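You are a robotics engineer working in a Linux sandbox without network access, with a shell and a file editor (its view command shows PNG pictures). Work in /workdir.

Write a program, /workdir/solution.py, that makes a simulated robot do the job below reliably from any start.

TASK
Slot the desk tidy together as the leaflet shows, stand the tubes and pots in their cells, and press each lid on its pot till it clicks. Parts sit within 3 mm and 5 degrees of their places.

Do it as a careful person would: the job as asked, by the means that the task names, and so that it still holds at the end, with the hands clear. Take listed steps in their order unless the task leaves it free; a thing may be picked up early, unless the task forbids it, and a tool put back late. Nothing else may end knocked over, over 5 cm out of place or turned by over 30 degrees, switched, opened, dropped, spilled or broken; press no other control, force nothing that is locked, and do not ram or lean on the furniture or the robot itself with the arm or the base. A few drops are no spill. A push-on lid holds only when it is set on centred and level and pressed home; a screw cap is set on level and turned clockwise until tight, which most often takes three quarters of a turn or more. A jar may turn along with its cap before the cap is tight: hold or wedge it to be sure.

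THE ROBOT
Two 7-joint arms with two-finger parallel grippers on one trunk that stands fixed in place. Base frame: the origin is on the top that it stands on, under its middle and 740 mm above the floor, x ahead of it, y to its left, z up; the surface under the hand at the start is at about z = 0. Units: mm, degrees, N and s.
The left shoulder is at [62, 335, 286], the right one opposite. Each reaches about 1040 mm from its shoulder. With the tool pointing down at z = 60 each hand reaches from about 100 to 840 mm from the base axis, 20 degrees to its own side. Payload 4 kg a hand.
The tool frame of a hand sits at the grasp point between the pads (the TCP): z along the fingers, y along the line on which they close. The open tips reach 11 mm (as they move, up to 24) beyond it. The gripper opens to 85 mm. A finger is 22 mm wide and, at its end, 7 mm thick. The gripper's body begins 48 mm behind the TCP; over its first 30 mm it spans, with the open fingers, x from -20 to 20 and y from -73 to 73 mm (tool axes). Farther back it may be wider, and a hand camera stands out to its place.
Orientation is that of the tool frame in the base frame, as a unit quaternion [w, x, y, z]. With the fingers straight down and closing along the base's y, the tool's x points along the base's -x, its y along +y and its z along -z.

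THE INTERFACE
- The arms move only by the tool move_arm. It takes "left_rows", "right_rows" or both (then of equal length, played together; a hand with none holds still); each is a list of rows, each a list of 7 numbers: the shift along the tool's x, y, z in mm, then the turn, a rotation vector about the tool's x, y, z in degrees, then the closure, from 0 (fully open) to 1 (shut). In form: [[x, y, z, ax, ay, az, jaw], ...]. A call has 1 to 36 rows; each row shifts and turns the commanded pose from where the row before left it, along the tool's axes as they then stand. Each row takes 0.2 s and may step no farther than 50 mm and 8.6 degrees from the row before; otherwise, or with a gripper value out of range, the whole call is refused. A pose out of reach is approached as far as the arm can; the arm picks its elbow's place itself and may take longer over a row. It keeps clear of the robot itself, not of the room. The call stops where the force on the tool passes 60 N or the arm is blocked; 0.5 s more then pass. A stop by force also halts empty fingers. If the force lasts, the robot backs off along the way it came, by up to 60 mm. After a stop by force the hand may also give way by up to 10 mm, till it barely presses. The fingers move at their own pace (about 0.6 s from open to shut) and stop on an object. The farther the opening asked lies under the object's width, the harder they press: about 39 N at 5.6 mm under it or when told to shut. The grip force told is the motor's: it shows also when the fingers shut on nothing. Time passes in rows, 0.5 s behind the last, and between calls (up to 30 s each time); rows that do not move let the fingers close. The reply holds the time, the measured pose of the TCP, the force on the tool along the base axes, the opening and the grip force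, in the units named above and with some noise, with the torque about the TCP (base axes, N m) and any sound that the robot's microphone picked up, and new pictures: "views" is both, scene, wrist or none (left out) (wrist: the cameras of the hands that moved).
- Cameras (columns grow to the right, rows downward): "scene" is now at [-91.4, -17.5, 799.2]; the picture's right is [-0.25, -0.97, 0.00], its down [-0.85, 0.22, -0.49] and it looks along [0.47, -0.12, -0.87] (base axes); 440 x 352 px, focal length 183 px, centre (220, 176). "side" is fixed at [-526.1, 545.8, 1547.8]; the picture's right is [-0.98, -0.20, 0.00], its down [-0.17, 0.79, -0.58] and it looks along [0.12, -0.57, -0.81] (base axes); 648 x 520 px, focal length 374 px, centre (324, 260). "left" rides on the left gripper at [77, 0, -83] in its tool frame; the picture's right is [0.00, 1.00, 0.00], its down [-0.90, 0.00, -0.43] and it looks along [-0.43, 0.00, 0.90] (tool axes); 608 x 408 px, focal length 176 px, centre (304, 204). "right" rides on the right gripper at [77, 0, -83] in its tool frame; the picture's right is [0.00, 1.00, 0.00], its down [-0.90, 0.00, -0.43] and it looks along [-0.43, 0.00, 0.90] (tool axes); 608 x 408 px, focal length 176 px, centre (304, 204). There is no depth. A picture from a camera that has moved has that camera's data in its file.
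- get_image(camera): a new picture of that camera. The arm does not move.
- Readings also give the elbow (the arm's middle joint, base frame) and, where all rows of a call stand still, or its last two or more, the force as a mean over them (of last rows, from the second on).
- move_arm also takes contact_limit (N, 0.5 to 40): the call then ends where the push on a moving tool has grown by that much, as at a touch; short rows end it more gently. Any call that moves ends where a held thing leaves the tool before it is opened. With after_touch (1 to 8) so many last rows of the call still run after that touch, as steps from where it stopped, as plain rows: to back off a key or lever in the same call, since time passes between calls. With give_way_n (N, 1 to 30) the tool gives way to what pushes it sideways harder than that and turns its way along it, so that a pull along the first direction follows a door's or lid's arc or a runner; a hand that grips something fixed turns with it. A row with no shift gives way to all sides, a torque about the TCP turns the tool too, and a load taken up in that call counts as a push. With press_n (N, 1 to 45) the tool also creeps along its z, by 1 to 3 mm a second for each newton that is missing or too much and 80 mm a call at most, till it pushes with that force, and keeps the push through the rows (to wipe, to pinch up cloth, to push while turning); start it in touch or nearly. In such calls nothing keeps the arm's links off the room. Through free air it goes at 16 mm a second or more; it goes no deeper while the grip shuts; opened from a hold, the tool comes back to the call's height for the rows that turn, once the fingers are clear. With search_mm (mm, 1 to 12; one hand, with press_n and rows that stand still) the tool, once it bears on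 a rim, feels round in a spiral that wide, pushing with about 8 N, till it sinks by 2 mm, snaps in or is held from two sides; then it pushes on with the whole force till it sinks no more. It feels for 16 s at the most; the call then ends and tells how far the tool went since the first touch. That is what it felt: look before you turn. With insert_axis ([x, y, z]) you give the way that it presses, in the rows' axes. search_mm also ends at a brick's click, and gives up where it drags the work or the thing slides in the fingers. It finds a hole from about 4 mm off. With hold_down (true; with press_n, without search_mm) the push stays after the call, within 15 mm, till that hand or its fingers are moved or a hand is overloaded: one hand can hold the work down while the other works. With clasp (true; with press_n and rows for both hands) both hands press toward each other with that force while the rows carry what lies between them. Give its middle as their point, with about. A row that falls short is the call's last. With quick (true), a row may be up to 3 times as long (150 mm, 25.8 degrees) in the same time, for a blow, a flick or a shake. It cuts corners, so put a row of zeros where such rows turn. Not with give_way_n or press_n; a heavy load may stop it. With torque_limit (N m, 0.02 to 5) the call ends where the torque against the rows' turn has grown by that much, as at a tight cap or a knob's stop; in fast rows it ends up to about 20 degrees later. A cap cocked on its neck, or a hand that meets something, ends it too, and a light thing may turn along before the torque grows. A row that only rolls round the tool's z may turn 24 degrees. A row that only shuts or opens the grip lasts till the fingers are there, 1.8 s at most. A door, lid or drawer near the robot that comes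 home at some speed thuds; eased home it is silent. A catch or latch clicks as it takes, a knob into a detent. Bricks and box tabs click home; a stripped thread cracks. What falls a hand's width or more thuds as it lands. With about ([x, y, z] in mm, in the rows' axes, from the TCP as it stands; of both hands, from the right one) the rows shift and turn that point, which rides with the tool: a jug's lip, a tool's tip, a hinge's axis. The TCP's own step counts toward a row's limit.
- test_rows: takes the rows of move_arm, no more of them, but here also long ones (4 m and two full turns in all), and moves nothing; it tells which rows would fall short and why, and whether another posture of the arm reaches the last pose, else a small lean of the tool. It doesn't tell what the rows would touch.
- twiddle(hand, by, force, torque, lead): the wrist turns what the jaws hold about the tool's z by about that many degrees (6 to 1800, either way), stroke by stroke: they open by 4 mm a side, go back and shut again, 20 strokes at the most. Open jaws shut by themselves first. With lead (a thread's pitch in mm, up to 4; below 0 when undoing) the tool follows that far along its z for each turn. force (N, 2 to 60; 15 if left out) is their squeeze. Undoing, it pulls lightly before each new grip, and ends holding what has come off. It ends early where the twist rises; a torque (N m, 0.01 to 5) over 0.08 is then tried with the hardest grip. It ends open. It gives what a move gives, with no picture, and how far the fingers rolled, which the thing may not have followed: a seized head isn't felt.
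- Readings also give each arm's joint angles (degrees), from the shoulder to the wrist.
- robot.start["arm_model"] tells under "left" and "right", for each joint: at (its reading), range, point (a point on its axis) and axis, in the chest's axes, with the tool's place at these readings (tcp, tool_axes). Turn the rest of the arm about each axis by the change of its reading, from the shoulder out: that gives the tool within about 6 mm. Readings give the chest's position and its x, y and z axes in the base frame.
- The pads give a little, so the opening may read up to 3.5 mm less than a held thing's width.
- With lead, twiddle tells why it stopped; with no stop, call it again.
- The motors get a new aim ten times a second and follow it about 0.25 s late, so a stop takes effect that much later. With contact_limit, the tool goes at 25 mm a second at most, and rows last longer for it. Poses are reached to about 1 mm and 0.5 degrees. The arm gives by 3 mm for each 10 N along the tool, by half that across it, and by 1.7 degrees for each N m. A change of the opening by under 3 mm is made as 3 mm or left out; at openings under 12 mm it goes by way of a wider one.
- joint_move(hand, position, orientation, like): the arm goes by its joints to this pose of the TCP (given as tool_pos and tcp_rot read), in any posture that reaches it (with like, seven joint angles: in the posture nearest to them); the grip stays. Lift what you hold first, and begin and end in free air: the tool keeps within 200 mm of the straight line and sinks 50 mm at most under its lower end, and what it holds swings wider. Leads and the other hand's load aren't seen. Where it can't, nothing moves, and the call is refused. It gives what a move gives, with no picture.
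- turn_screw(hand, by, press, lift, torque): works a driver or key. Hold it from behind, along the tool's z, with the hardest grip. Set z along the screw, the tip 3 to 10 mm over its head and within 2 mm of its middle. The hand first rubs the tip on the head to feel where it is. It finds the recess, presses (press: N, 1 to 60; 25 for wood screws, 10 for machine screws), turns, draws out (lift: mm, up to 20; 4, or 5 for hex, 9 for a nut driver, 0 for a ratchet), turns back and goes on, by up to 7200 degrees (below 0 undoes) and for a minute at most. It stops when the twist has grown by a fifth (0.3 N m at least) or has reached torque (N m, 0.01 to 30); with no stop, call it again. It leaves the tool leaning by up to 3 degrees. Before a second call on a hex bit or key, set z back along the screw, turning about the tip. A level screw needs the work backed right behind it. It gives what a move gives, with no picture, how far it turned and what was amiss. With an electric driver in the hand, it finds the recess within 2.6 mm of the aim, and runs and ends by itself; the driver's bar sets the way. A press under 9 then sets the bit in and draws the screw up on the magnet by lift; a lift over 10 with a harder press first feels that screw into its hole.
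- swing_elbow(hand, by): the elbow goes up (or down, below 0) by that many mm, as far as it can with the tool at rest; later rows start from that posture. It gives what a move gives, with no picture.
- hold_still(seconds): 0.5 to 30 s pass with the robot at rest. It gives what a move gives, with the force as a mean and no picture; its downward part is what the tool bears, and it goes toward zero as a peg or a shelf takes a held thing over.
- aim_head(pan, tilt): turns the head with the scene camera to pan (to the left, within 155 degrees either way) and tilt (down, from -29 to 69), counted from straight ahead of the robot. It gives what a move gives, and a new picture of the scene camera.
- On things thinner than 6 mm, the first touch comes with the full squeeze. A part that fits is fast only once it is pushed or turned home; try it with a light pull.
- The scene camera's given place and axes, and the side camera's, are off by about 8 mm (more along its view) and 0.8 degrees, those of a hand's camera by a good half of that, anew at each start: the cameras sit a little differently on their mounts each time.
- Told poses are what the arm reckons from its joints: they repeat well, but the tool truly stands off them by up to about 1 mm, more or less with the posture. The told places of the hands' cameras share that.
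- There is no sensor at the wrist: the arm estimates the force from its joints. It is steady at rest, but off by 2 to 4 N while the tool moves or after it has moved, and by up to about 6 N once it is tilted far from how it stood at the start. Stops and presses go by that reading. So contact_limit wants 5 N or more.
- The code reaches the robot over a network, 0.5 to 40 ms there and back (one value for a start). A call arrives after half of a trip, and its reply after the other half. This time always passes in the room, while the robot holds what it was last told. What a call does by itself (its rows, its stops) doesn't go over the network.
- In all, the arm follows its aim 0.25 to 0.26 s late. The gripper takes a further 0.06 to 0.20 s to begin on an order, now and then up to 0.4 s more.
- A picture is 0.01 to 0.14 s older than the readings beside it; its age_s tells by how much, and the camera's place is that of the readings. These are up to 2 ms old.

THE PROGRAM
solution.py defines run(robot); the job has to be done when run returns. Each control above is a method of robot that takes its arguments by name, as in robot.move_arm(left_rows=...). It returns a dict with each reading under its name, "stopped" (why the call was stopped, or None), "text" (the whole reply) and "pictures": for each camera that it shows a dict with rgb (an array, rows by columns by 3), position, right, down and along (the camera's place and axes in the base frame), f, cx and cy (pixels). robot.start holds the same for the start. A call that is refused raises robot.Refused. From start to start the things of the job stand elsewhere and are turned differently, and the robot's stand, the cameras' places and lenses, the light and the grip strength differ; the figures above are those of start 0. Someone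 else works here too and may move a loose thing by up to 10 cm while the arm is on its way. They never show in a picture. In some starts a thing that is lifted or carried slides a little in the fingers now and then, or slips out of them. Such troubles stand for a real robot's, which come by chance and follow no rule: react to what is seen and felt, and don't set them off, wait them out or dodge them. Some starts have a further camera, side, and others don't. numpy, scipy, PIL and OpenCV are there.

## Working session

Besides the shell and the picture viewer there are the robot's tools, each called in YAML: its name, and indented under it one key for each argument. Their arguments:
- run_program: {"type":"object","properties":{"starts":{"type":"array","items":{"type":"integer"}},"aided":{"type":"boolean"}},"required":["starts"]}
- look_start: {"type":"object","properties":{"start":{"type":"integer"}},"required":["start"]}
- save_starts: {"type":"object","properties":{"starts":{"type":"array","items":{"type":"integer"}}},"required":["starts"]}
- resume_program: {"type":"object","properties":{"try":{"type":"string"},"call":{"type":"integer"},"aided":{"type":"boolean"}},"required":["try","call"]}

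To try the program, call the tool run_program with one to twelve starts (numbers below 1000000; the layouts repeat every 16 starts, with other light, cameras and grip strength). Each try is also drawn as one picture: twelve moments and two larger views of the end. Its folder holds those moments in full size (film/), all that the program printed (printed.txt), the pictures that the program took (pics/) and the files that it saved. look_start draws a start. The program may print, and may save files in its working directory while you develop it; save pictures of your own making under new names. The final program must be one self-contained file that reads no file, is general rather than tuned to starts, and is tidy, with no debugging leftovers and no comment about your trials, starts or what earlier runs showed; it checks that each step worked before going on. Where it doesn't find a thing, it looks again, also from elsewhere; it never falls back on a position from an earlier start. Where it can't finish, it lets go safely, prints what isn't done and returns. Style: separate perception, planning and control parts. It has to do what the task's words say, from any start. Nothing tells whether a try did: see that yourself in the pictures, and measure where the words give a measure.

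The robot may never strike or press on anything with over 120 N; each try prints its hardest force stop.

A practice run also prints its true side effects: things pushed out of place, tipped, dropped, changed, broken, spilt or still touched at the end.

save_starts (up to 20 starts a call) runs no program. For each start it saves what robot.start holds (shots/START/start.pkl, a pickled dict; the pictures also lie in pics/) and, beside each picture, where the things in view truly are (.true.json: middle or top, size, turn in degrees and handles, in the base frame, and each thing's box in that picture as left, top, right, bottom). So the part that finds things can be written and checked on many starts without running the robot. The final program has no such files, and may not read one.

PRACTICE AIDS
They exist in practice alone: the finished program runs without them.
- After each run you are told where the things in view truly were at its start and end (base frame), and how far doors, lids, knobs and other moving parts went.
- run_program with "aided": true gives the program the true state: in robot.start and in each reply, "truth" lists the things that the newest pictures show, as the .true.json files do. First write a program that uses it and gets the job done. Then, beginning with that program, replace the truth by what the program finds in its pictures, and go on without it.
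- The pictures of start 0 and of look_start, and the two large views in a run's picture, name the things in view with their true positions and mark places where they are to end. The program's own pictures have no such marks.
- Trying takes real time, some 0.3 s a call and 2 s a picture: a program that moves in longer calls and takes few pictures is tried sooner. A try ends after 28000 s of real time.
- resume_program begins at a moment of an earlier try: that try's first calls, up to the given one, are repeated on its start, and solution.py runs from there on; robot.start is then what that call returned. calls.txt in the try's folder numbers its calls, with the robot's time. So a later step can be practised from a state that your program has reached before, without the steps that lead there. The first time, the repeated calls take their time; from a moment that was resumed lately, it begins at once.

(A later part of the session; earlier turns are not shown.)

View /workdir/pics/m.png

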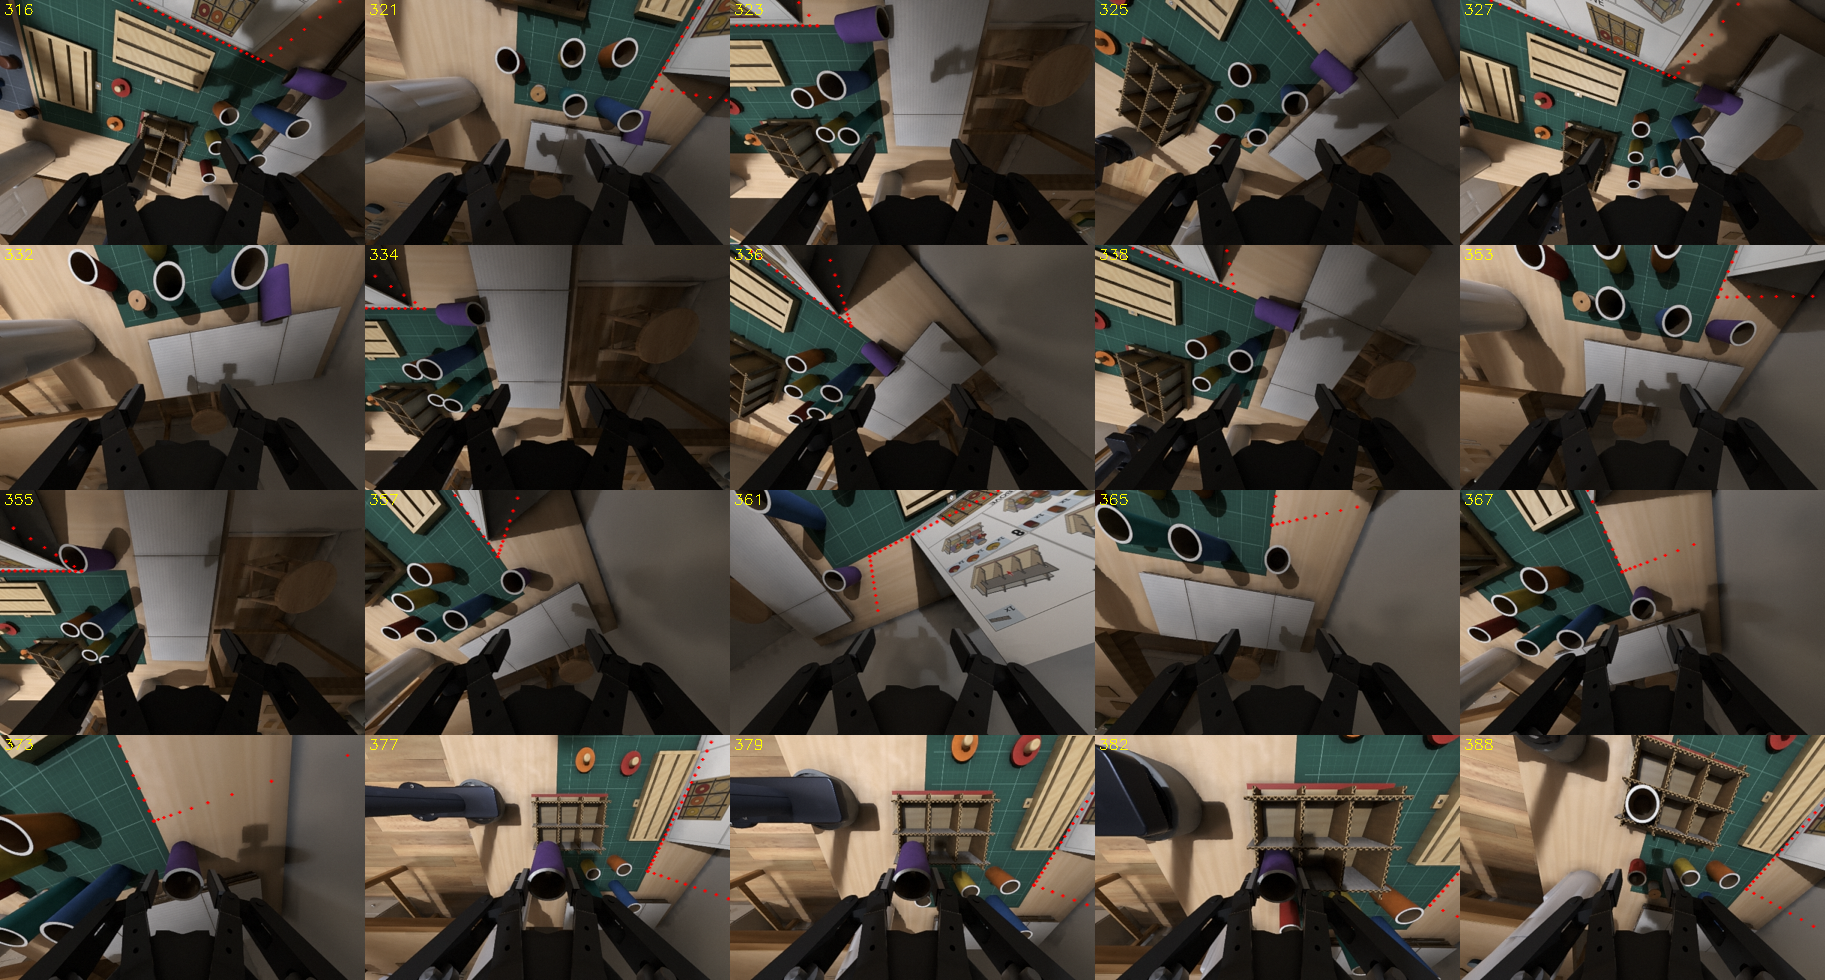

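```bash
cd /workdir/dev; cat > e5.py <<'EOF'
from e import *
R=(35,147)
def model(sl,H,y0=-220,y1=220,x=545):
    top=[x+H/sl,0,H]
    return np.r_[np.linspace([x,y0,0],[x,y1,0],30),np.linspace([x,y0,0],np.add(top,[0,y0,0]),20),np.linspace([x,y1,0],np.add(top,[0,y1,0]),20),np.linspace(np.add(top,[0,y0,0]),np.add(top,[0,y1,0]),30)]
ims=[]
for n in (33,8,338,327,316,35):
    v=pv(R,n,85.)
    ims.append(pic(v,1,pts=[(model(1.3,260),(255,0,0)),(model(2.75,300),(0,255,0)),(model(2.75,300,385,820),(0,255,255))],text=f'{n} {v.camera.pos.round()}'))
cv2.imwrite('/workdir/pics/m.png',np.vstack([np.hstack(ims[i:i+3]) for i in range(0,6,3)])[...,::-1])
EOF
python3 e5.py; grep -n "LEAFLET\|leaflets\|backdrop" src/*.py
```

```text
src/10_kit.py:18:LEAFLET_FOOT, LEAFLET_SLOPE, LEAFLET_SPANS = 75.0, 1.3, ((-220, 220), (385, 820))
src/10_kit.py:192:    def leaflets(self, grown=0.0):
src/10_kit.py:193:        """The wedges that the leaflets take up, leaning back behind the slotted panels."""
src/10_kit.py:194:        section = ((-grown, 0.0), (200.0, 0.0), (200.0 - grown, 200.0 * LEAFLET_SLOPE))
src/10_kit.py:195:        return [Solid(self.racks[RACKS[1]].apply([[LEAFLET_FOOT + back, y, z] for y in span for back, z in section]))
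src/10_kit.py:196:                for span in LEAFLET_SPANS]
src/10_kit.py:208:        """What may hide a thing from view: the parts and the leaflets."""
src/10_kit.py:209:        return [Solid(pose.apply(part.corners())) for part, pose in self.poses(but).items()] + self.leaflets(-6.0)
src/27_fallen.py:86:        look_alikes = [*scene.solids(but=unlike), *scene.leaflets(12.0)]
src/35_plan.py:23:def backdrop(scene):
src/35_plan.py:24:    """Points on the wall, and on the leaflets that lean against it behind the slotted panels."""
src/35_plan.py:26:    leaflets = [[LEAFLET_FOOT + back, y, LEAFLET_SLOPE * back]
src/35_plan.py:27:                for back in range(0, 200, 10) for span in LEAFLET_SPANS for y in np.linspace(*span, 30)]
src/35_plan.py:28:    return scene.racks[RACKS[1]].apply(wall + leaflets)
src/35_plan.py:111:    return np.concatenate([robot_outline(arms), backdrop(scene), *others, *scene.bumps])
```

View /workdir/pics/m.png

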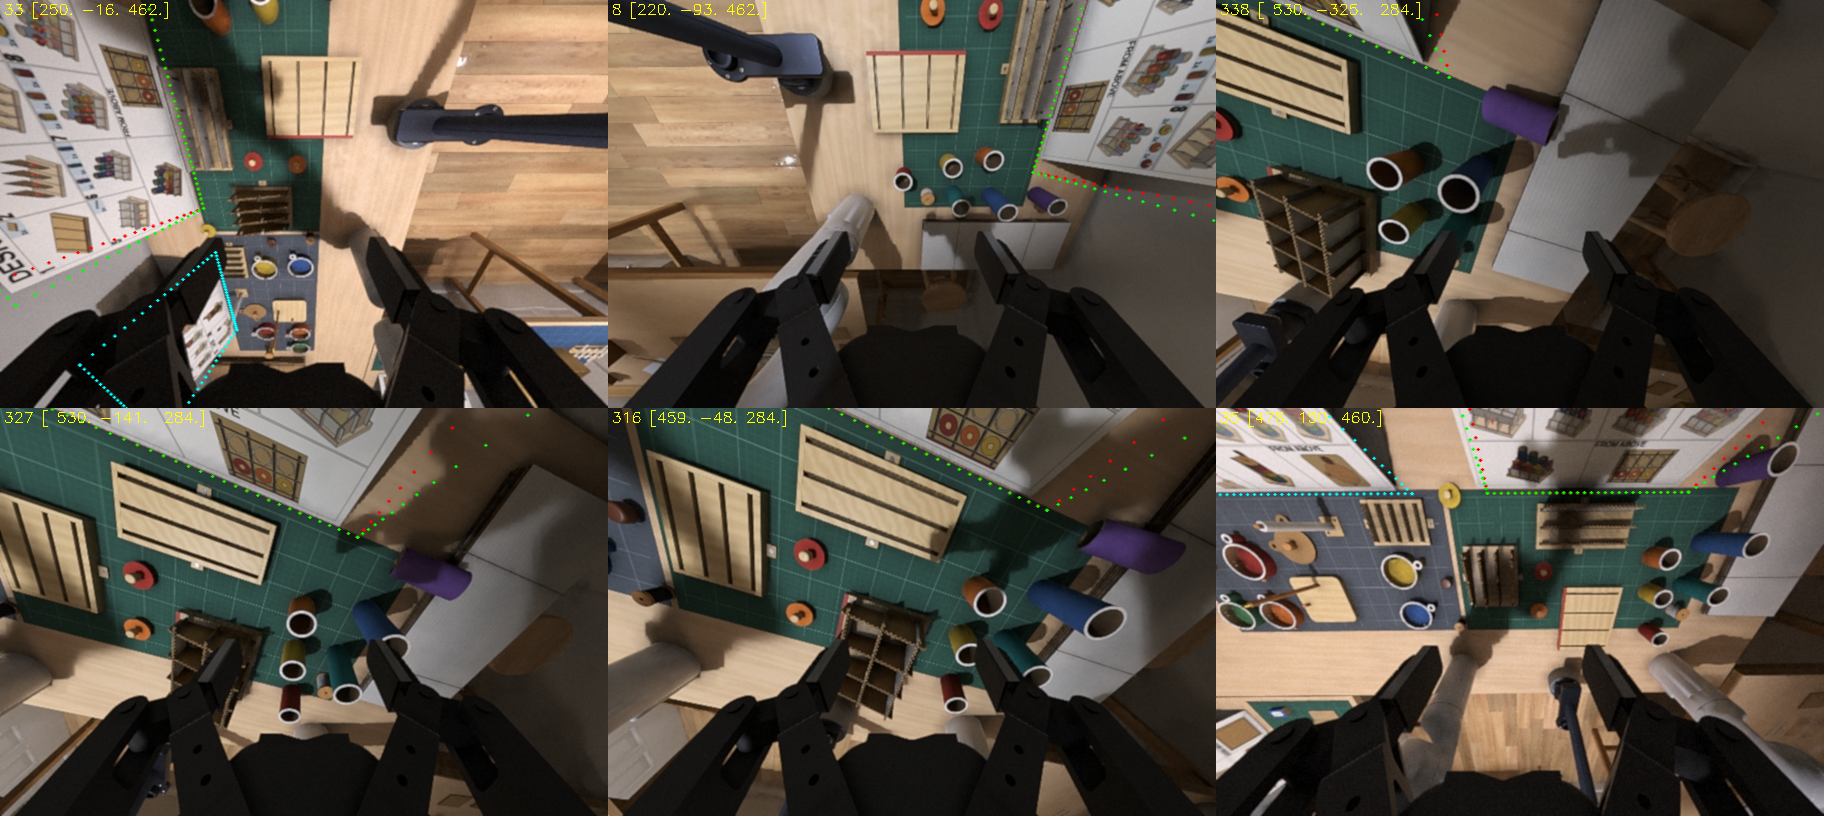

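```bash
cd /workdir/dev; cat > e5.py <<'EOF'
from e import *
import json
def edges(W,L,top=True):
    h=W/2
    e=line_edge([0,-h,0],[0,h,0],[0,0,-1],BLUE,0,8.)+line_edge([0,-h,0],[0,-h,L],[0,-1,0],BLUE,1,6.)+line_edge([0,h,0],[0,h,L],[0,1,0],BLUE,2,6.)
    return e+line_edge([0,-h,L],[0,h,L],[0,0,1],BLUE,3,8.) if top else e
R=(35,147)
ns=sorted(int(os.path.basename(f).split('_')[0]) for f in glob.glob(rundir(R)+'/pics/*t.json'))[2:]
V=[pv(R,n,85.) for n in ns if n<80 or 315<n<340]
res=[]
for W in (400,410,420,430):
  for tilt in (12,20,28,36):
    g=level(548,12,0).nudged([0,0,0,0,tilt,0])
    f=fit_edges(V,edges(W,250,False),g,(10,20,0,0,10,3),(6,4,2),contrast=0.08)
    res.append((f.count(1,2),W,f)); print(W,tilt,f.count(0),f.count(1),f.count(2),f.pose.pos,round(f.pose.tilt,1),round(f.pose.yaw,1))
_,W,f=max(res,key=first)
for L in range(260,340,5):
    e=edges(W,L); print(L,fit_edges(V,e[e.label==3],f.pose,(0.01,0,0,0,0,0),(2,),contrast=0.08).count(),end='; ')
ims=[pic(v,1,pts=[(f.pose.apply(edges(W,297).points),(0,255,0))],text=v.n) for v in V if v.n in (33,8,338,327,74,76)]
cv2.imwrite('/workdir/pics/m.png',np.vstack([np.hstack(ims[i:i+3]) for i in range(0,6,3)])[...,::-1])
EOF
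python3 e5.py
```

```text
400 12 363 50 29 [547.32  13.89   0.14] 14.6 0.3
400 20 358 78 26 [547.21  15.64   0.29] 21.0 0.2
400 28 350 110 4 [547.07  12.85   0.49] 29.1 0.2
400 36 354 111 29 [547.07  16.     0.67] 30.9 0.3
410 12 369 65 32 [547.3   12.27   0.15] 14.7 0.3
410 20 369 50 49 [547.23  17.09   0.28] 21.0 0.2
410 28 359 114 7 [547.02  17.97   0.52] 29.0 0.3
410 36 367 90 7 [546.91  17.41   0.8 ] 32.3 0.1
420 12 366 37 33 [547.29  13.45   0.15] 13.8 0.1
420 20 352 74 45 [547.28  15.37   0.26] 21.3 0.0
420 28 366 85 87 [546.97  20.04   0.55] 28.8 0.1
420 36 358 95 74 [546.92  21.62   0.78] 31.5 0.3
430 12 377 26 25 [547.28  11.65   0.15] 13.1 0.1
430 20 335 52 38 [548.    15.64   0.  ] 21.4 -0.3
430 28 363 35 89 [546.99  15.05   0.53] 28.1 -0.1
430 36 367 14 46 [546.99  14.56   0.73] 35.4 0.4
260 0; 265 0; 270 1; 275 2; 280 1; 285 0; 290 5; 295 0; 300 0; 305 1; 310 0; 315 3; 320 0; 325 0; 330 0; 335 0; 
```

View /workdir/pics/m.png

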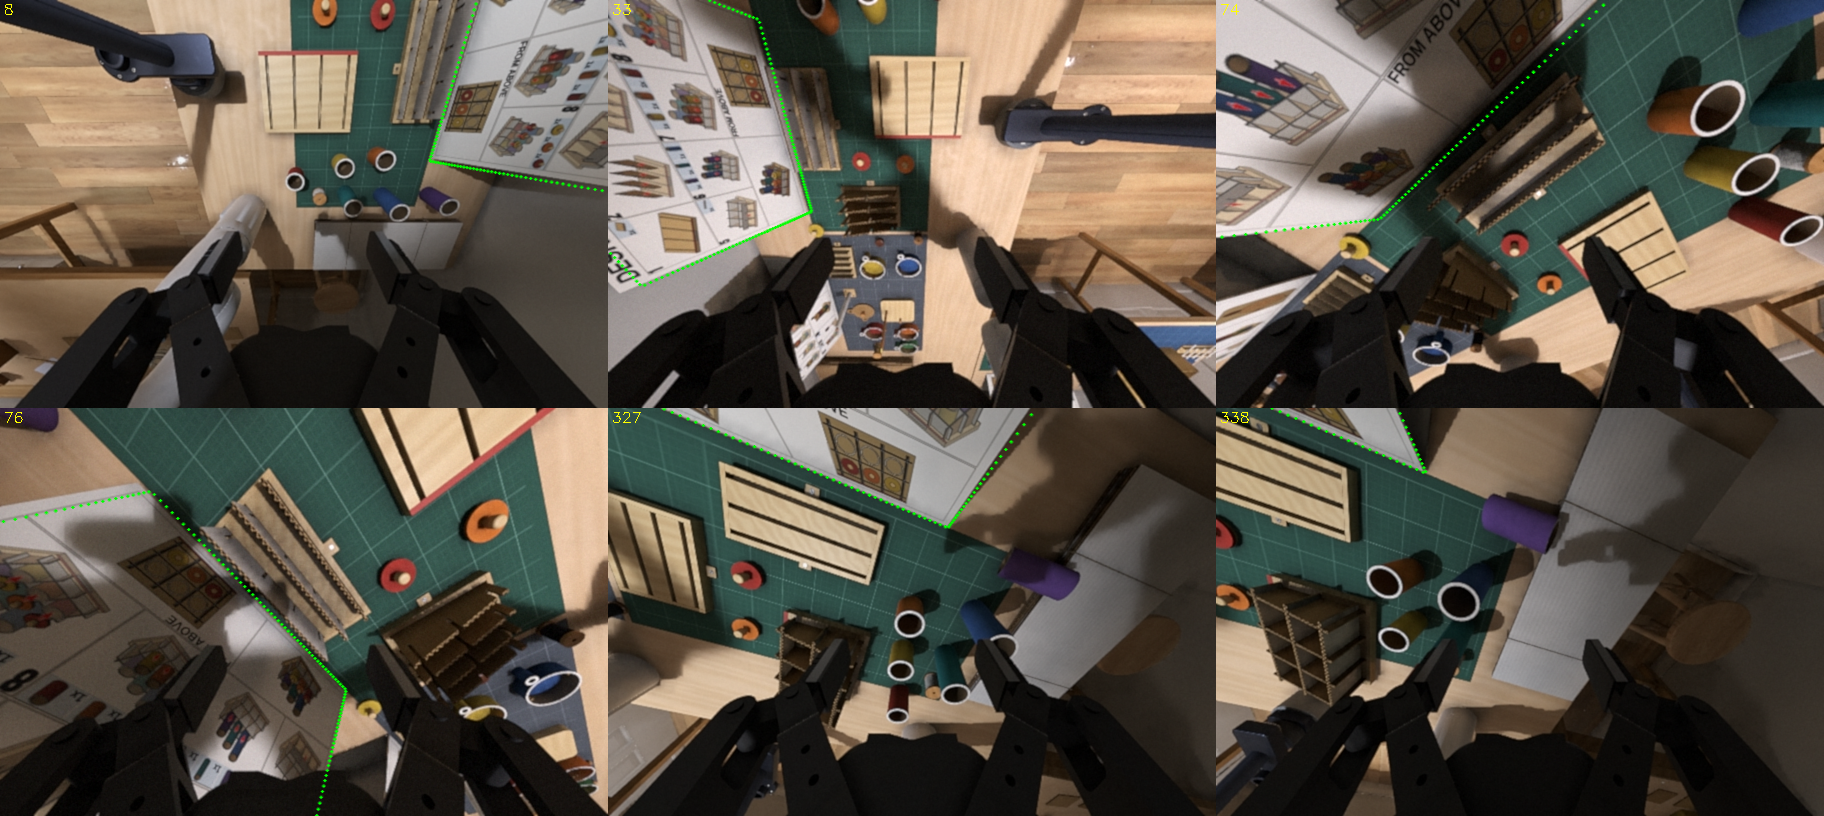

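```bash
cd /workdir/dev; sed -n 450,523p src/35_plan.py; cat > e5.py <<'EOF'
from e import *
import json,time
def edges(W,L):
    h=W/2
    return line_edge([0,-h,0],[0,h,0],[0,0,-1],BLUE,0,20.)+line_edge([0,-h,0],[0,-h,L],[0,-1,0],BLUE,1,6.)+line_edge([0,h,0],[0,h,L],[0,1,0],BLUE,2,6.)
ims=[]
for s in range(145,157):
    R=(35,s)
    ns=sorted(int(os.path.basename(f).split('_')[0]) for f in glob.glob(rundir(R)+'/pics/*t.json'))[2:]
    V=[v for v in (pv(R,n,85.) for n in ns[:18]) if v.camera.pos[2]>400]
    T=json.load(open(f'/workdir/shots/{s%16}/pics/000_scene.true.json'))['things']
    ry=[t for t in T if t['name'].startswith('medium')][0]; ry=ry.get('middle',ry.get('centre'))[1]
    t=time.time()
    fits=[fit_edges(V,edges(420,200),level(547,ry+y,0).nudged([0,0,0,0,29,0]),(5,20,0,0,0,1),(4,2),contrast=0.12) for y in range(-140,141,10)]
    fits.sort(key=lambda f:-f.count(within=1.5))
    f=fits[0]; g=next(g for g in fits if abs(g.pose.pos[1]-f.pose.pos[1])>25)
    print(s,len(V),ry,(f.pose.pos-[0,ry,0]).round(),round(f.pose.yaw,1),f.count(within=1.5),round(f.share(within=1.5),2),'next',(g.pose.pos[1]-ry).round(),g.count(within=1.5),round(time.time()-t,1))
    ims.append(pic(V[2],1,(0,0,304,408),pts=[(f.pose.apply(edges(420,340).points),(0,255,0))],text=s))
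cv2.imwrite('/workdir/pics/m.png',np.vstack([np.hstack(ims[i:i+6]) for i in range(0,12,6)])[...,::-1])
EOF
python3 e5.py
```

```text
def ring_poses(arm, place, points):
    """Poses that show a place aslant from four sides and from above, as far as the arm can get there."""
    def candidates(side, radii):
        for radius, heading in itertools.product(radii, np.arange(0.0, 360.0, 20.0)):
            eye = place * [1, 1, 0] + about_z(side) @ [radius, 0.0, 0.0]
            tool = pointing_down(eye + (LOOKING_HEIGHT + 35.0) * UP, heading)
            tool = tool.shifted(-CAMERA_MOUNT.pos[0] * tool.rot[:, 0])
            cost, in_view = pose_cost(arm, tool, FULL_OPENING, points), -50.0 < (eye - place) @ tool.rot[:, 0] < 110.0
            if in_view and apart(tool, kept_off(arm, tool)) < 1.0 and cost < 15.0:
                yield cost - 0.2 * radius + 0.03 * abs(arm.roll(tool) - arm.joints[6]), tool

    nearest = bearing(arm.aim.pos - place) // 90 * 90
    stations = [(nearest + 90.0 * quarter, (185.0, 130.0, 75.0)) for quarter in range(4)] + [(0.0, (0.0,))]
    return [min(found, key=first)[1] for station in stations for found in [list(candidates(*station))] if found]


def in_turn(arm, poses):
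    """The poses in the order that turns the wrist least."""
    return sorted(poses, key=arm.roll, reverse=bool(arm.joints[6] > 0))


def calibration_poses(arm, base):
    """Poses that show the base from all round."""
    way = bearing(base.pos - arm.shoulder)
    poses = [viewpoint(arm, base.apply(BASE_TOP * UP), way + heading, lean, distance, aside)
             for heading, lean, distance, aside in ((60, 0, 280, -60), (75, -12, 240, 60), (150, 10, 260, 60),
                                                    (170, -10, 240, -60), (240, 0, 240, 30), (300, 0, 240, -30))]
    return in_turn(arm, poses)


def overview_poses(arm, place, distance):
    """Poses that show a place from three sides, as far as the arm reaches them."""
    way = bearing(place - arm.shoulder)
    poses = [viewpoint(arm, place, way + heading, 0.0, distance) for heading in (90.0, 180.0, 270.0)]
    return in_turn(arm, [pose for pose in poses if arm.posture(pose) is not None])


def tilt_in(panel, hold, aside, beyond):
    """A sloping panel's way into its groove, which is hardly longer than it, as poses in the base's frame.

    It has three legs: one lower corner dips in first, slides to the groove's end, and the rest is let down after it."""
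    end = -1.0 if hold.taken.heading > 0 else 1.0
    u = panel.home.pos[0] + aside

    def corner_at(v, z, pitch):
        return Pose([u, end * v, z], turn([-end * pitch, 0.0, 0.0])) @ level(0.0, -end * panel.half_length, 0.0)

    near, far = panel.half_length - 3.5, panel.half_length + 0.9 + beyond
    dip = [corner_at(near, z, 4.0) for z in np.linspace(BASE_TOP + 3.0, BASE_TOP - 5.0, 5)]
    slide = [corner_at(v, BASE_TOP - 5.0, 4.0) for v in np.linspace(near, far, 5)]
    let_down = [corner_at(far + 1.2 * share, BASE_TOP - 5.0, 4.0 - 4.0 * share) for share in np.arange(1, 7) / 6]
    sink = [corner_at(far + 1.2, z, 0.0) for z in np.linspace(BASE_TOP - 6.5, GROOVE_FLOOR - 3.5, 5)]
    return dip, slide, let_down + sink


def entry_height(part):
    """How far above its place a part is still free of the tidy."""
    if isinstance(part, Panel):
        return part.height + 5.0
    return 14.0 if isinstance(part, Lid) else 70.0 if part in TUBES else 56.0


def survey_poses(arm):
    """Two high poses that show the arm's half of the table."""
    if arm.side == "left":
        return [pointing_down([250, 60, 380], 90), pointing_down([400, 150, 380], 180)]
    return [pointing_down([400, -270, 380], 180), pointing_down([220, -170, 380], 270)]


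def parking_pose(arm):
    """A pose that keeps the arm out of the other's way."""
    return pointing_down([330, 480, 360], 170) if arm.side == "left" else pointing_down([330, -500, 360], 190)


145 4 -50.0 [541.  14.   4.] 0.5 141 0.58 next -80.0 102 0.5
146 4 0.0 [549.  -8.  -1.] -3.1 113 0.48 next 92.0 79 0.5
147 4 0.0 [550.  22.  -2.] 0.9 115 0.48 next 128.0 83 0.5
148 4 0.0 [546.  -0.   0.] 0.3 157 0.66 next 114.0 99 0.4
149 4 -50.0 [545.   1.   1.] -1.5 174 0.72 next 108.0 117 0.4
150 4 0.0 [546.  -7.   0.] 2.7 150 0.63 next 107.0 105 0.5
151 4 0.0 [546.  46.   0.] 0.2 178 0.71 next 121.0 113 0.4
152 4 0.0 [549.   5.  -1.] -0.2 111 0.47 next -113.0 87 0.4
153 4 -100.0 [540.  89.   4.] 0.3 157 0.65 next -127.0 133 0.4
154 4 0.0 [547.  -3.  -0.] 0.8 175 0.73 next 70.0 99 0.5
155 4 -50.0 [543.   1.   2.] -0.7 178 0.73 next -112.0 100 0.5
156 4 -100.0 [546. -11.   1.] -3.7 135 0.56 next -108.0 120 0.5
```

View /workdir/pics/m.png

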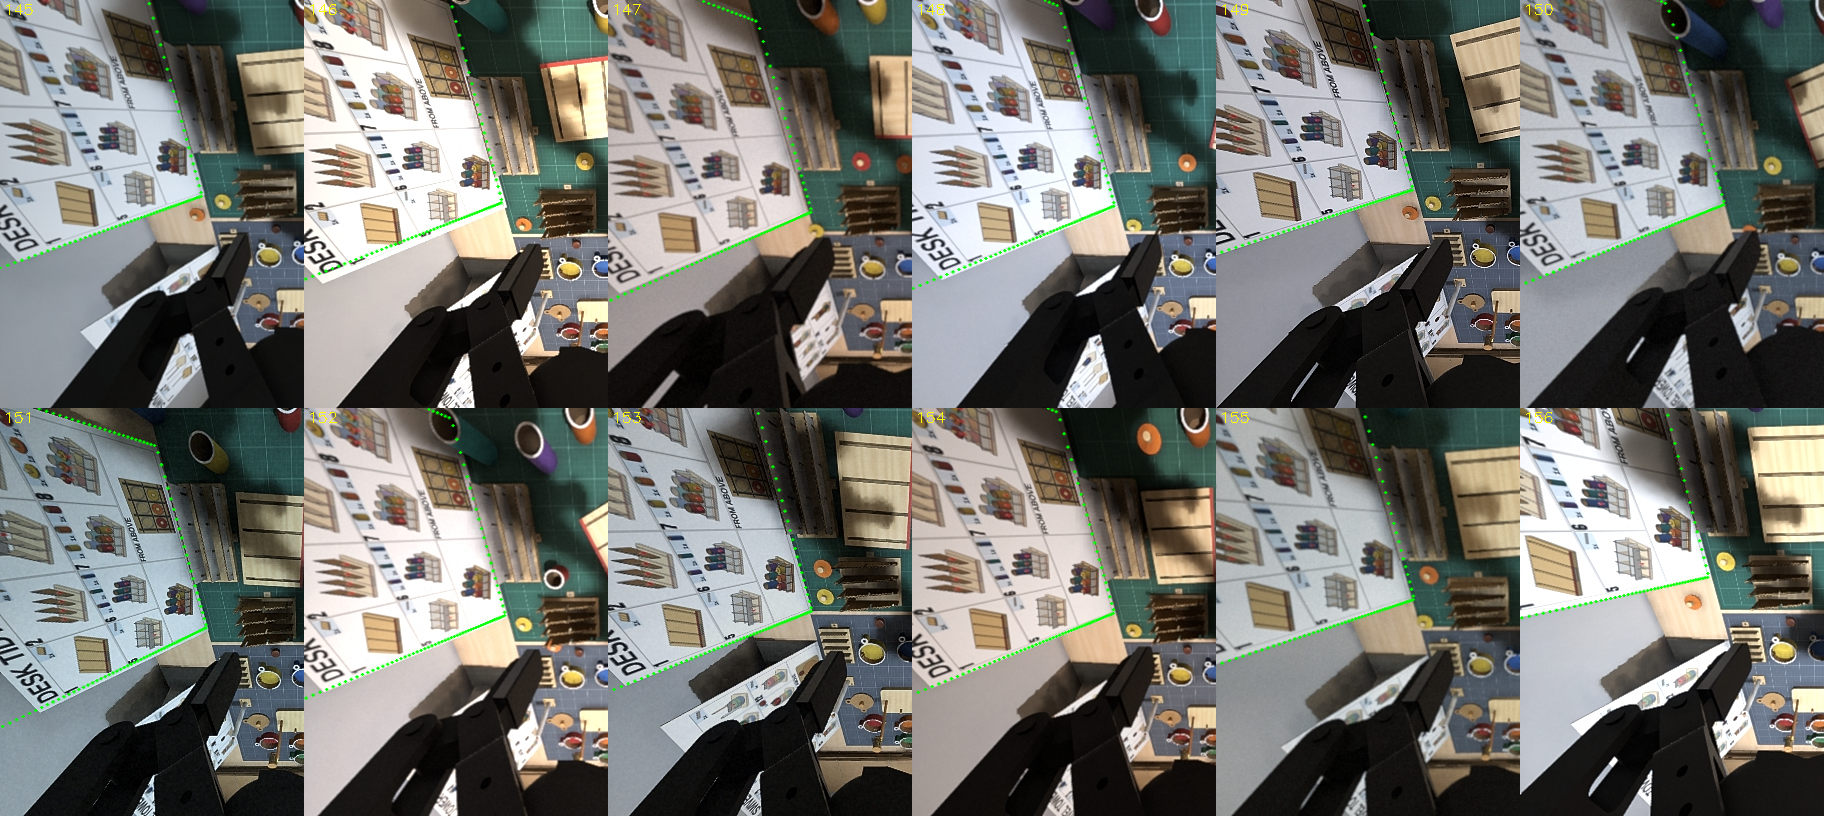

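```bash
cd /workdir/dev; cat > /tmp/p3.py <<'EOF'
import sys; sys.path.insert(0,'/workdir/dev')
from ed import *
sub('10','''LEAFLET_FOOT, LEAFLET_SLOPE, LEAFLET_SPANS = 75.0, 1.3, ((-220, 220), (385, 820))
WALL = 255.0
''','''LEAFLET_FOOT, LEAFLET_DEPTH, LEAFLET_SLOPE, LEAFLET_HALF = 75.0, 160.0, 1.8, 215.0
WALL = 255.0
OTHER_LEAFLET = 600.0
''')
sub('10','''    `bumps` are points''','''    `leaflet` tells how far to the left of the slotted panels' rack the leaflet has its middle.
    `bumps` are points''')
sub('10','''    play: Pose = field(default_factory=partial(level, 0.0, 0.0, 0.0))
''','''    play: Pose = field(default_factory=partial(level, 0.0, 0.0, 0.0))
    leaflet: float = 0.0
''')
cut('10','''    def leaflets(self, grown=0.0):''','''    def foreign(self, points):''','''    def leaflet_spans(self):
        return [(middle - LEAFLET_HALF, middle + LEAFLET_HALF) for middle in (self.leaflet, OTHER_LEAFLET)]

    def leaflets(self, grown=0.0):
        """The wedges that the leaflets take up, leaning back behind the slotted panels."""
        section = ((-grown, 0.0), (LEAFLET_DEPTH, 0.0), (LEAFLET_DEPTH - grown, LEAFLET_DEPTH * LEAFLET_SLOPE))
        return [Solid(self.racks[RACKS[1]].apply([[LEAFLET_FOOT + back, y, z] for y in span for back, z in section]))
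                for span in self.leaflet_spans()]

''')
cut('35','''def backdrop(scene):''','''def clearance(''','''def backdrop(scene, spans):
    """Points on the wall, and on leaflets that lean toward it over these spans behind the slotted panels."""
    wall = [[WALL, y, z] for y in range(-700, 700, 20) for z in range(0, 500, 25)]
    leaflets = [[LEAFLET_FOOT + back, y, LEAFLET_SLOPE * back] for back in np.linspace(0.0, LEAFLET_DEPTH, 22)
                for left, right in spans for y in np.linspace(left, right, round((right - left) / 15.0))]
    return scene.racks[RACKS[1]].apply(wall + leaflets)


''')
sub('35','''backdrop(scene), *others''','''backdrop(scene, scene.leaflet_spans()), *others''')
sub('35','''def ring_poses(arm, place, points):
    """Poses that show a place aslant from four sides and from above, as far as the arm can get there."""
    def candidates(side, radii):''','''def ring_poses(arm, place, scene, arms):
    """Poses that show a place aslant from four sides and from above, as far as the arm can get there.

    All lie in front of the leaflets' slope, so that the ways between them do too."""
    points = np.r_[obstacles(None, scene, arms), backdrop(scene, [(-700.0, 900.0)])]

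    def candidates(side, radii):''')
sub('50','''ring_poses(self.arm, place, obstacles(None, self.scene, self.arms))''','''ring_poses(self.arm, place, self.scene, self.arms)''')
sub('26','''def fit_standing_panel(''','''def find_leaflet(views, rack):
    """How far to the left of the rack at this pose the leaflet has its middle: paper is bluer than the wood by it."""
    def paperiness(y):
        column = rack.apply([[LEAFLET_FOOT + back, y, LEAFLET_SLOPE * back] for back in np.arange(5.0, 40.0, 3.0)])
        colours = np.concatenate([view.colours(column) for view in views]) + 1.0
        return min(1.0, np.percentile(colours[:, 2] / colours[:, 0], 60)) if len(colours) else 0.9

    ys, width = np.arange(-360.0, 361.0, 5.0), round(2.0 * LEAFLET_HALF / 5.0) - 1
    return ys[width // 2 + np.convolve([paperiness(y) for y in ys], np.ones(width), "valid").argmax()]


def fit_standing_panel(''')
sub('50','''            self.locate_rack(rack, views)
''','''            self.locate_rack(rack, views)
        self.scene.leaflet = find_leaflet(views, self.scene.racks[RACKS[1]])
''')
# lids
sub('26','''pose.pos[2] + other.height > z + 5.0]''','''pose.pos[2] + other.height > z + PLUG + 1.0]''')
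sub('26','''0.35 * known, 1.0)''','''0.7 * known, 1.0)''')
sub('26','''    guesses = [middle, *(middle.shifted(aside) for aside in circle(5.0, 0.0, 6))]
    return max((fit_round(views, part, guess, blockers) for guess in guesses), key=Fit.count)
''','''    fit = fit_round(views, part, middle, blockers, (6, 3, 2))
    guesses = [middle.shifted(aside) for aside in circle(5.0, 0.0, 6) if fit.share() < 0.75]
    return max([fit, *(fit_round(views, part, guess, blockers) for guess in guesses)], key=Fit.count)
''')
sub('26','''def fit_round(views, part, guess, blockers=()):''','''def fit_round(views, part, guess, blockers=(), reaches=(4, 2, 2)):''')
sub('26','''(20, 20, 0, 0, 0, 0), (4, 2, 2), blockers, 0.12)''','''(20, 20, 0, 0, 0, 0), reaches, blockers, 0.12)''')
EOF
python3 /tmp/p3.py; ./final.sh; cd ..; python3 dev/lint.py; cd dev; cat > e5.py <<'EOF'
from e import *
import json,time
for s in range(145,157):
    R=(35,s)
    ns=sorted(int(os.path.basename(f).split('_')[0]) for f in glob.glob(rundir(R)+'/pics/*t.json'))[2:]
    V=[v for v in (pv(R,n,85.) for n in ns[:18]) if v.camera.pos[2]>400]
    T=json.load(open(f'/workdir/shots/{s%16}/pics/000_scene.true.json'))['things']
    ry=[t for t in T if t['name'].startswith('medium')][0]; ry=ry.get('middle',ry.get('centre'))[1]
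    sc=Scene(None,{RACKS[1]:level(470,ry,0,0)}); sc.leaflet=find_leaflet(V,sc.racks[RACKS[1]])
    pts=backdrop(sc,sc.leaflet_spans()); cl=[]
    for n in ns:
        f=glob.glob(rundir(R)+f'/pics/{n:03d}_*.json')[0]; j=json.load(open(f)); ax=np.array([j['right'],j['down'],j['along']]).T
        tool=Pose(j['position'],Rotation.from_matrix(ax).as_matrix())@CAMERA_MOUNT.inverse()
        c=clearance(tool,85. if tool.pos[2]>150 else 20.,pts)
        if c<15: cl.append(f'{n}:{c:.0f}@{tool.pos.round().astype(int)}')
    print(s,sc.leaflet,cl[:7],len(cl))
EOF
python3 e5.py
```

```text
2761 solution.py
145 15.0 ['565:8@[ 592 -321   72]', '638:11@[577 232  37]'] 2
146 150.0 [] 0
147 25.0 ['361:-4@[ 659 -159  234]', '751:9@[602 242 203]', '768:9@[602 242 203]', '776:15@[586 114 201]', '824:0@[608 265 202]', '837:13@[586   7 201]', '983:14@[594 381 201]'] 8
148 0.0 [] 0
149 -5.0 [] 0
150 0.0 [] 0
151 45.0 ['919:14@[582 508 201]', '940:14@[586   7 201]', '971:-5@[612 256 202]', '1077:-5@[612 257 202]', '1120:14@[583 508 201]', '1140:14@[586   7 201]', '1219:-2@[607 245 202]'] 11
152 0.0 [] 0
153 85.0 [] 0
154 -5.0 [] 0
155 0.0 ['381:6@[ 574 -342   99]', '522:12@[ 641 -382  202]'] 2
156 -15.0 ['678:11@[611 174  37]'] 1
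```

```bash
cd /workdir/dev; cat > e6.py <<'EOF'
from e import *
import json,time
for s in (146,152,156,151):
    R=(35,s)
    ns=sorted(int(os.path.basename(f).split('_')[0]) for f in glob.glob(rundir(R)+'/pics/*t.json'))[2:]
    V=[v for v in (pv(R,n,85.) for n in ns[:18]) if v.camera.pos[2]>400]
    ry={156:-100}.get(s,0); rack=level(470,ry,0,0)
    for v in V:
        o=[]
        for y in np.arange(-360,361,24.):
            c=v.colours(rack.apply([[LEAFLET_FOOT + back, y, LEAFLET_SLOPE * back] for back in np.arange(5.0, 40.0, 3.0)]))+1
            o.append(f'{np.percentile(c[:,2]/c[:,0],60)*100:3.0f}' if len(c) else '  -')
        print(s,' '.join(o))
EOF
python3 e6.py
```

```text
146  75  71  71  71  72  72  99 101 100  67  70  69  66 101 102 101 101 101 100  96  92 100 100 100  98  78  77  74  70  64  61
146  97  93  68  69  68  69  99 101 101  65  65  70  71 101 101 101 100 100 100  83   -   -   -   -   -   -   -   -   -   -   -
146   -   -   -   -   -   -   -  77  77  59  61  61  60 100 100  97 100 100  91  84  91 100 100 100  88  80  80  80  80  76  82
146  91  82  67  66  65  65  94  96  98  66  67  70  71  92  81  78  78  78  78  82  82  87 100 100  83  85  85  86  86  85  85
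152  72  61  61  76  75  75 101 103 105  67  72  74  73 103 103 103 103 103  94  90  98  99 100 100  78  77  78  77  73  66  67
152  99  72  92 206 252  73  74 103 102 103  66  69  69  97 103 103 103 103  99  95   -   -   -   -   -   -   -   -   -   -   -
152   -   -   -   -   -   -   -  75  81  90  62  63  64  94  98  99 100 100  97  93  96 100 100 100  99  77  78  78  78  76  86
152  92  66  61  60  68  68  92  97  98  63  61  65  67  90  85  81  80  81  78  81  71  94 100 100  72  73  73  74  73  73  72
156  91  63  70  69  78  79 106 110 109  72  78  79  76 110 110 109 110 108 103 100  96 103 102 102  84  81  82  82  82  83 102
156 208 302  78  76  76  76 110 110 110  72  73  76  82 110 111 111 111 110 101 108 107 110 110 110   -   -   -   -   -   -   -
156   -   -   -   -   -   -   -   -   -   -   -  64  75  87  87  92 104 101 100 102 100 100 100 100  79  76  79  82  82  81  80
156 177  67  64  75  75  77 105 105 100  68  69  73  88 100 100 101 100 101  95  98  88  89  88  86  64  66  78  88  89  89  87
151  76  70  71  71  62  72  72  71  91 103 103  85  66  65  66 102 104 103 104 104 103  97  99 102 104 104 103  75  74  69  65
151  98  87  68  68  89 266 254  70  95 103 103  68  71  70  69 103 103 103 104 104   -   -   -   -   -   -   -   -   -   -   -
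151   -   -   -   -   -   -   -  73  72 110 116  83  75  74  74 118 119 117 119 118 112 111 116 117 118 118 110  85  84  83 109
151 110  82  83 272 134  78  73  82 118 117 118  77  80  80  74 101 101 101 102 105  98 104 111 118 118 118  85  85  86  86  86
```

```bash
cd /workdir/dev; cat > /tmp/p4.py <<'EOF'
import sys; sys.path.insert(0,'/workdir/dev')
from ed import *
cut('26','''def find_leaflet(views, rack):''','''def fit_standing_panel(''','''def find_leaflet(views, rack):
    """How far to the left of the rack at this pose the leaflet has its middle: paper is bluer than the wood by it."""
    def blueness(end, way):
        strip = [[LEAFLET_FOOT + back, end + way * along, LEAFLET_SLOPE * back]
                 for back in range(5, 40, 5) for along in range(3, 40, 6)]
        colours = np.concatenate([view.colours(rack.apply(strip)) for view in views]) + 1.0
        return np.clip(colours[:, 2] / colours[:, 0], 0.7, 1.0).mean() if len(colours) else 0.85

    def contrast(middle):
        return sum(blueness(end, -side) - blueness(end, side) for side in (-1, 1) for end in [middle + side * LEAFLET_HALF])

    return max(np.arange(-140.0, 141.0, 5.0), key=contrast)


''')
sub('26','''        return sum(blueness(end, -side) - blueness(end, side) for side in (-1, 1) for end in [middle + side * LEAFLET_HALF])''',
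'''        right, left = middle - LEAFLET_HALF, middle + LEAFLET_HALF
        return blueness(right, 1.0) - blueness(right, -1.0) + blueness(left, -1.0) - blueness(left, 1.0)''')
EOF
python3 /tmp/p4.py; ./final.sh; cd ..; python3 dev/lint.py; cd dev; python3 e5.py | cut -c1-12 | tr '\n' ' '
cat > e6.py <<'EOF'
from e import *
import json,time
# all earlier unaided/aided runs with pictures: leaflet offset per layout
from collections import defaultdict
out=defaultdict(list)
for d in sorted(glob.glob('/workdir/runs/03[1-4]_start*'))+sorted(glob.glob('/workdir/runs/02[78]_start*')):
    n,s=int(d.split('/')[-1][:3]),int(d.split('start')[-1]); R=(n,s)
    ns=sorted(int(os.path.basename(f).split('_')[0]) for f in glob.glob(d+'/pics/*t.json'))[2:]
    if not ns: continue
    V=[v for v in (pv(R,k,85.) for k in ns[:18]) if v.camera.pos[2]>400]
    if len(V)<4: continue
    T=json.load(open(f'/workdir/shots/{s%16}/pics/000_scene.true.json'))['things']
    ry=[t for t in T if t['name'].startswith('medium')][0]; ry=ry.get('middle',ry.get('centre'))[1]
    out[s%16].append(int(find_leaflet(V,level(470,ry,0,0))))
print(sorted(out.items()))
EOF
python3 e6.py
```

```text
2765 solution.py
145 15.0 ['5 146 -5.0 []  147 25.0 ['3 148 0.0 [] 0 149 0.0 [] 0 150 0.0 [] 0 151 50.0 ['9 152 -5.0 []  153 85.0 []  154 -5.0 []  155 0.0 ['38 156 -10.0 [' [(0, [0, 0, 0]), (1, [10, 10]), (2, [-5, -5, -5]), (3, [25, 25, 25, 25, 25]), (4, [0, 0, 0, 0]), (5, [0, 0, 0, 5]), (6, [0, 0, 0]), (7, [50, 50, 50]), (8, [-5, -5, 0, -5]), (9, [85, 90, 90]), (10, [5, 0, 0, 0]), (11, [0, 0, 0]), (12, [-10, -10, -5, -10]), (13, [0, 0, 5]), (14, [10, 10, 10]), (15, [-5, 0, -5])]
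```

```bash
cd /workdir/dev; cat b.py | head -30; cd /workdir/runs/035_start147; ls pics/*.png | sed 's/.*\///' | sort -n | awk -F_ '$1>270 && $1<322' | tr '\n' ' '; python3 /tmp/mm.py . $(ls pics/*.png | sed 's/.*\///' | sort -n | awk -F_ '$1>285 && $1<322 {print $1}' | tail -6)
```

```text
from dv import *
from sy import setup
import time
_,arms=setup(3)
P={p.name:p for p in PARTS}
def scene(run,n):
    with open(rundir(run)+'/scenes.pkl','rb') as fh:
        while True:
            d=pickle.load(fh)
            if d['n']==n: return P[d['part']],Scene(Pose(*d['base']),{r:Pose(*p) for r,p in zip(RACKS,d['racks'])},{P[n]:Pose(*q) for n,q in d['loose'].items()},{P[n]:P[n].home for n in d['fitted']})
if __name__=='__main__':
  for f in sorted(glob.glob('/tmp/pose_*.pkl')):
    run,n,pos,rot=pickle.load(open(f,'rb')); p,sc=scene(run,n); pose=sc.loose[p]=Pose(pos,rot)
    t=time.time();q=plan_handover(p,sc,arms)
    print(run,n,pose.pos,round(pose.tilt),q and (q.arm.side,round(q.cost),q.tool.pos,round(180-q.tool.tilt),round(q.width),q.goal.rot[:,2],'closing.normal',round(q.tool.rot[:,1]@pose.rot[:,0],2),'tips',q.tool.apply([[0,k*(q.width/2+9),tip_reach(q.width+11)] for k in(-1,1)])[:,2]),round(time.time()-t,1),flush=True)
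271_left.png 278_left.png 280_left.png 283_left.png 285_left.png 289_left.png 295_left.png 303_right.png 307_right.png 312_right.png 316_right.png 321_right.png 
```

View /workdir/pics/m.png

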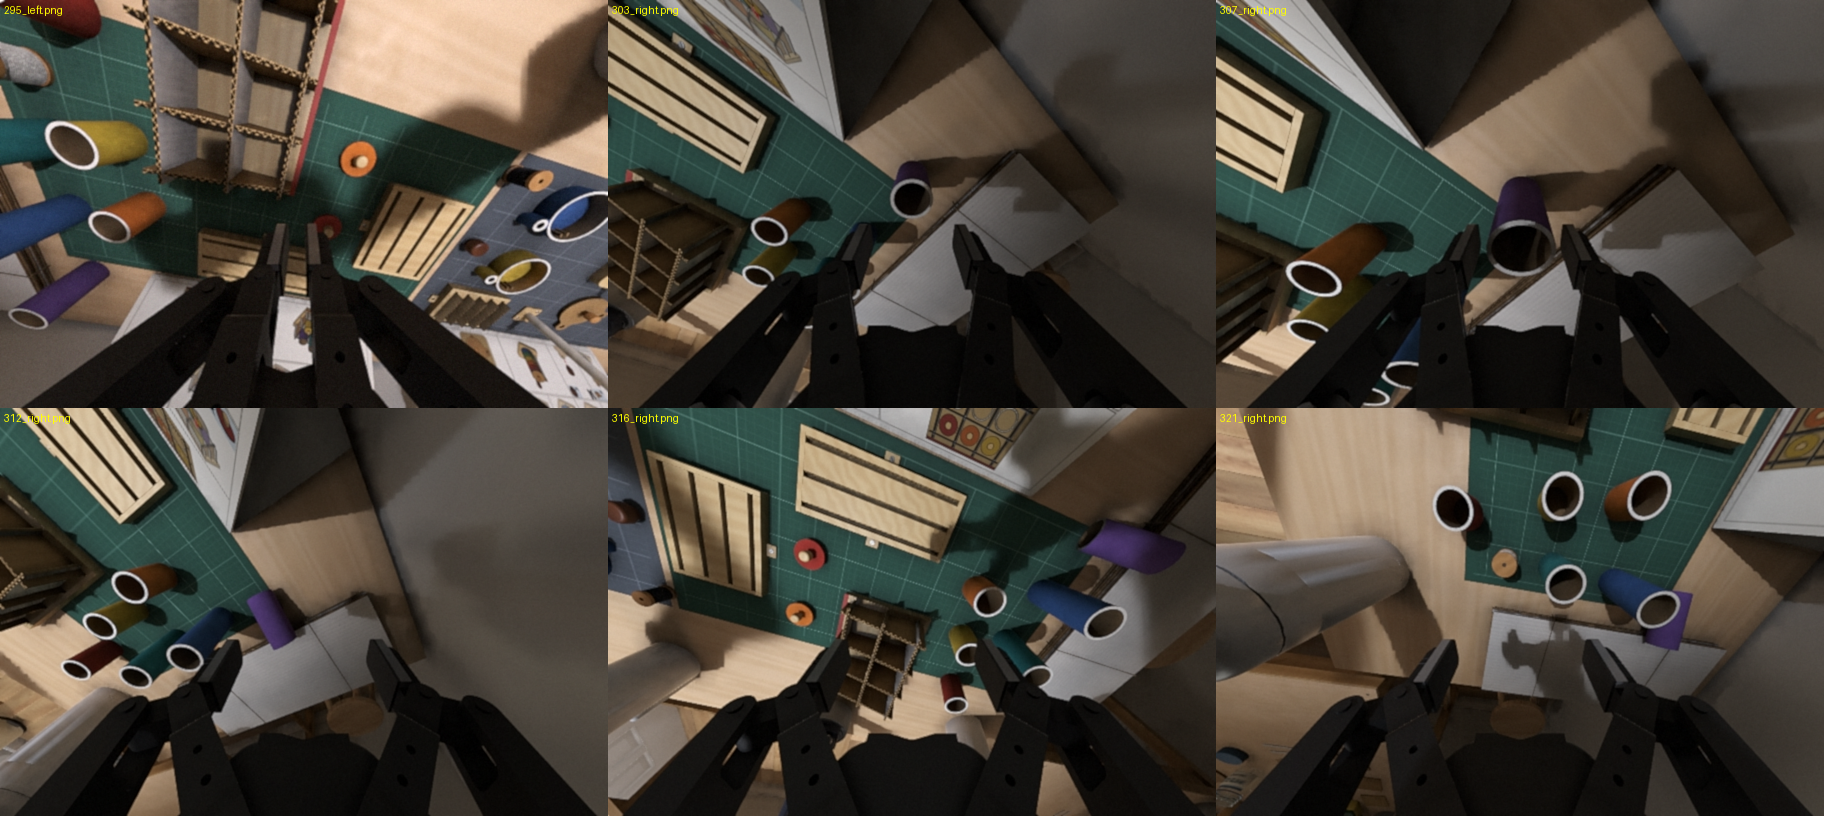

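```bash
cd /workdir/dev; grep -n "def setup" -A22 sy.py
```

```text
2:def setup(s):
3-    st=pickle.load(open(f'/workdir/shots/{s}/start.pkl','rb')); rb=types.SimpleNamespace(start=st); arms=[Arm(rb,'right'),Arm(rb,'left')]
4-    T=truth(s); b=T['grooved base']; sc=Scene(level(*b['centre'][:2],0,b['yaw']))
5-    ys=T['medium slotted panel']['centre'][1]; sc.racks={RACKS[0]:level(355,ys+212,0,-90),RACKS[1]:level(470,ys,0)}
6-    for p in PARTS:
7-        n=p.name.replace(' tube',' pen tube').replace(' pot',' little pot' if p in POTS else ' pot')
8-        if isinstance(p,Panel): sc.loose[p]=sc.seat(p)
9-        elif n in T: sc.loose[p]=level(*T[n]['centre'][:2],0)
10-    return sc,arms
```

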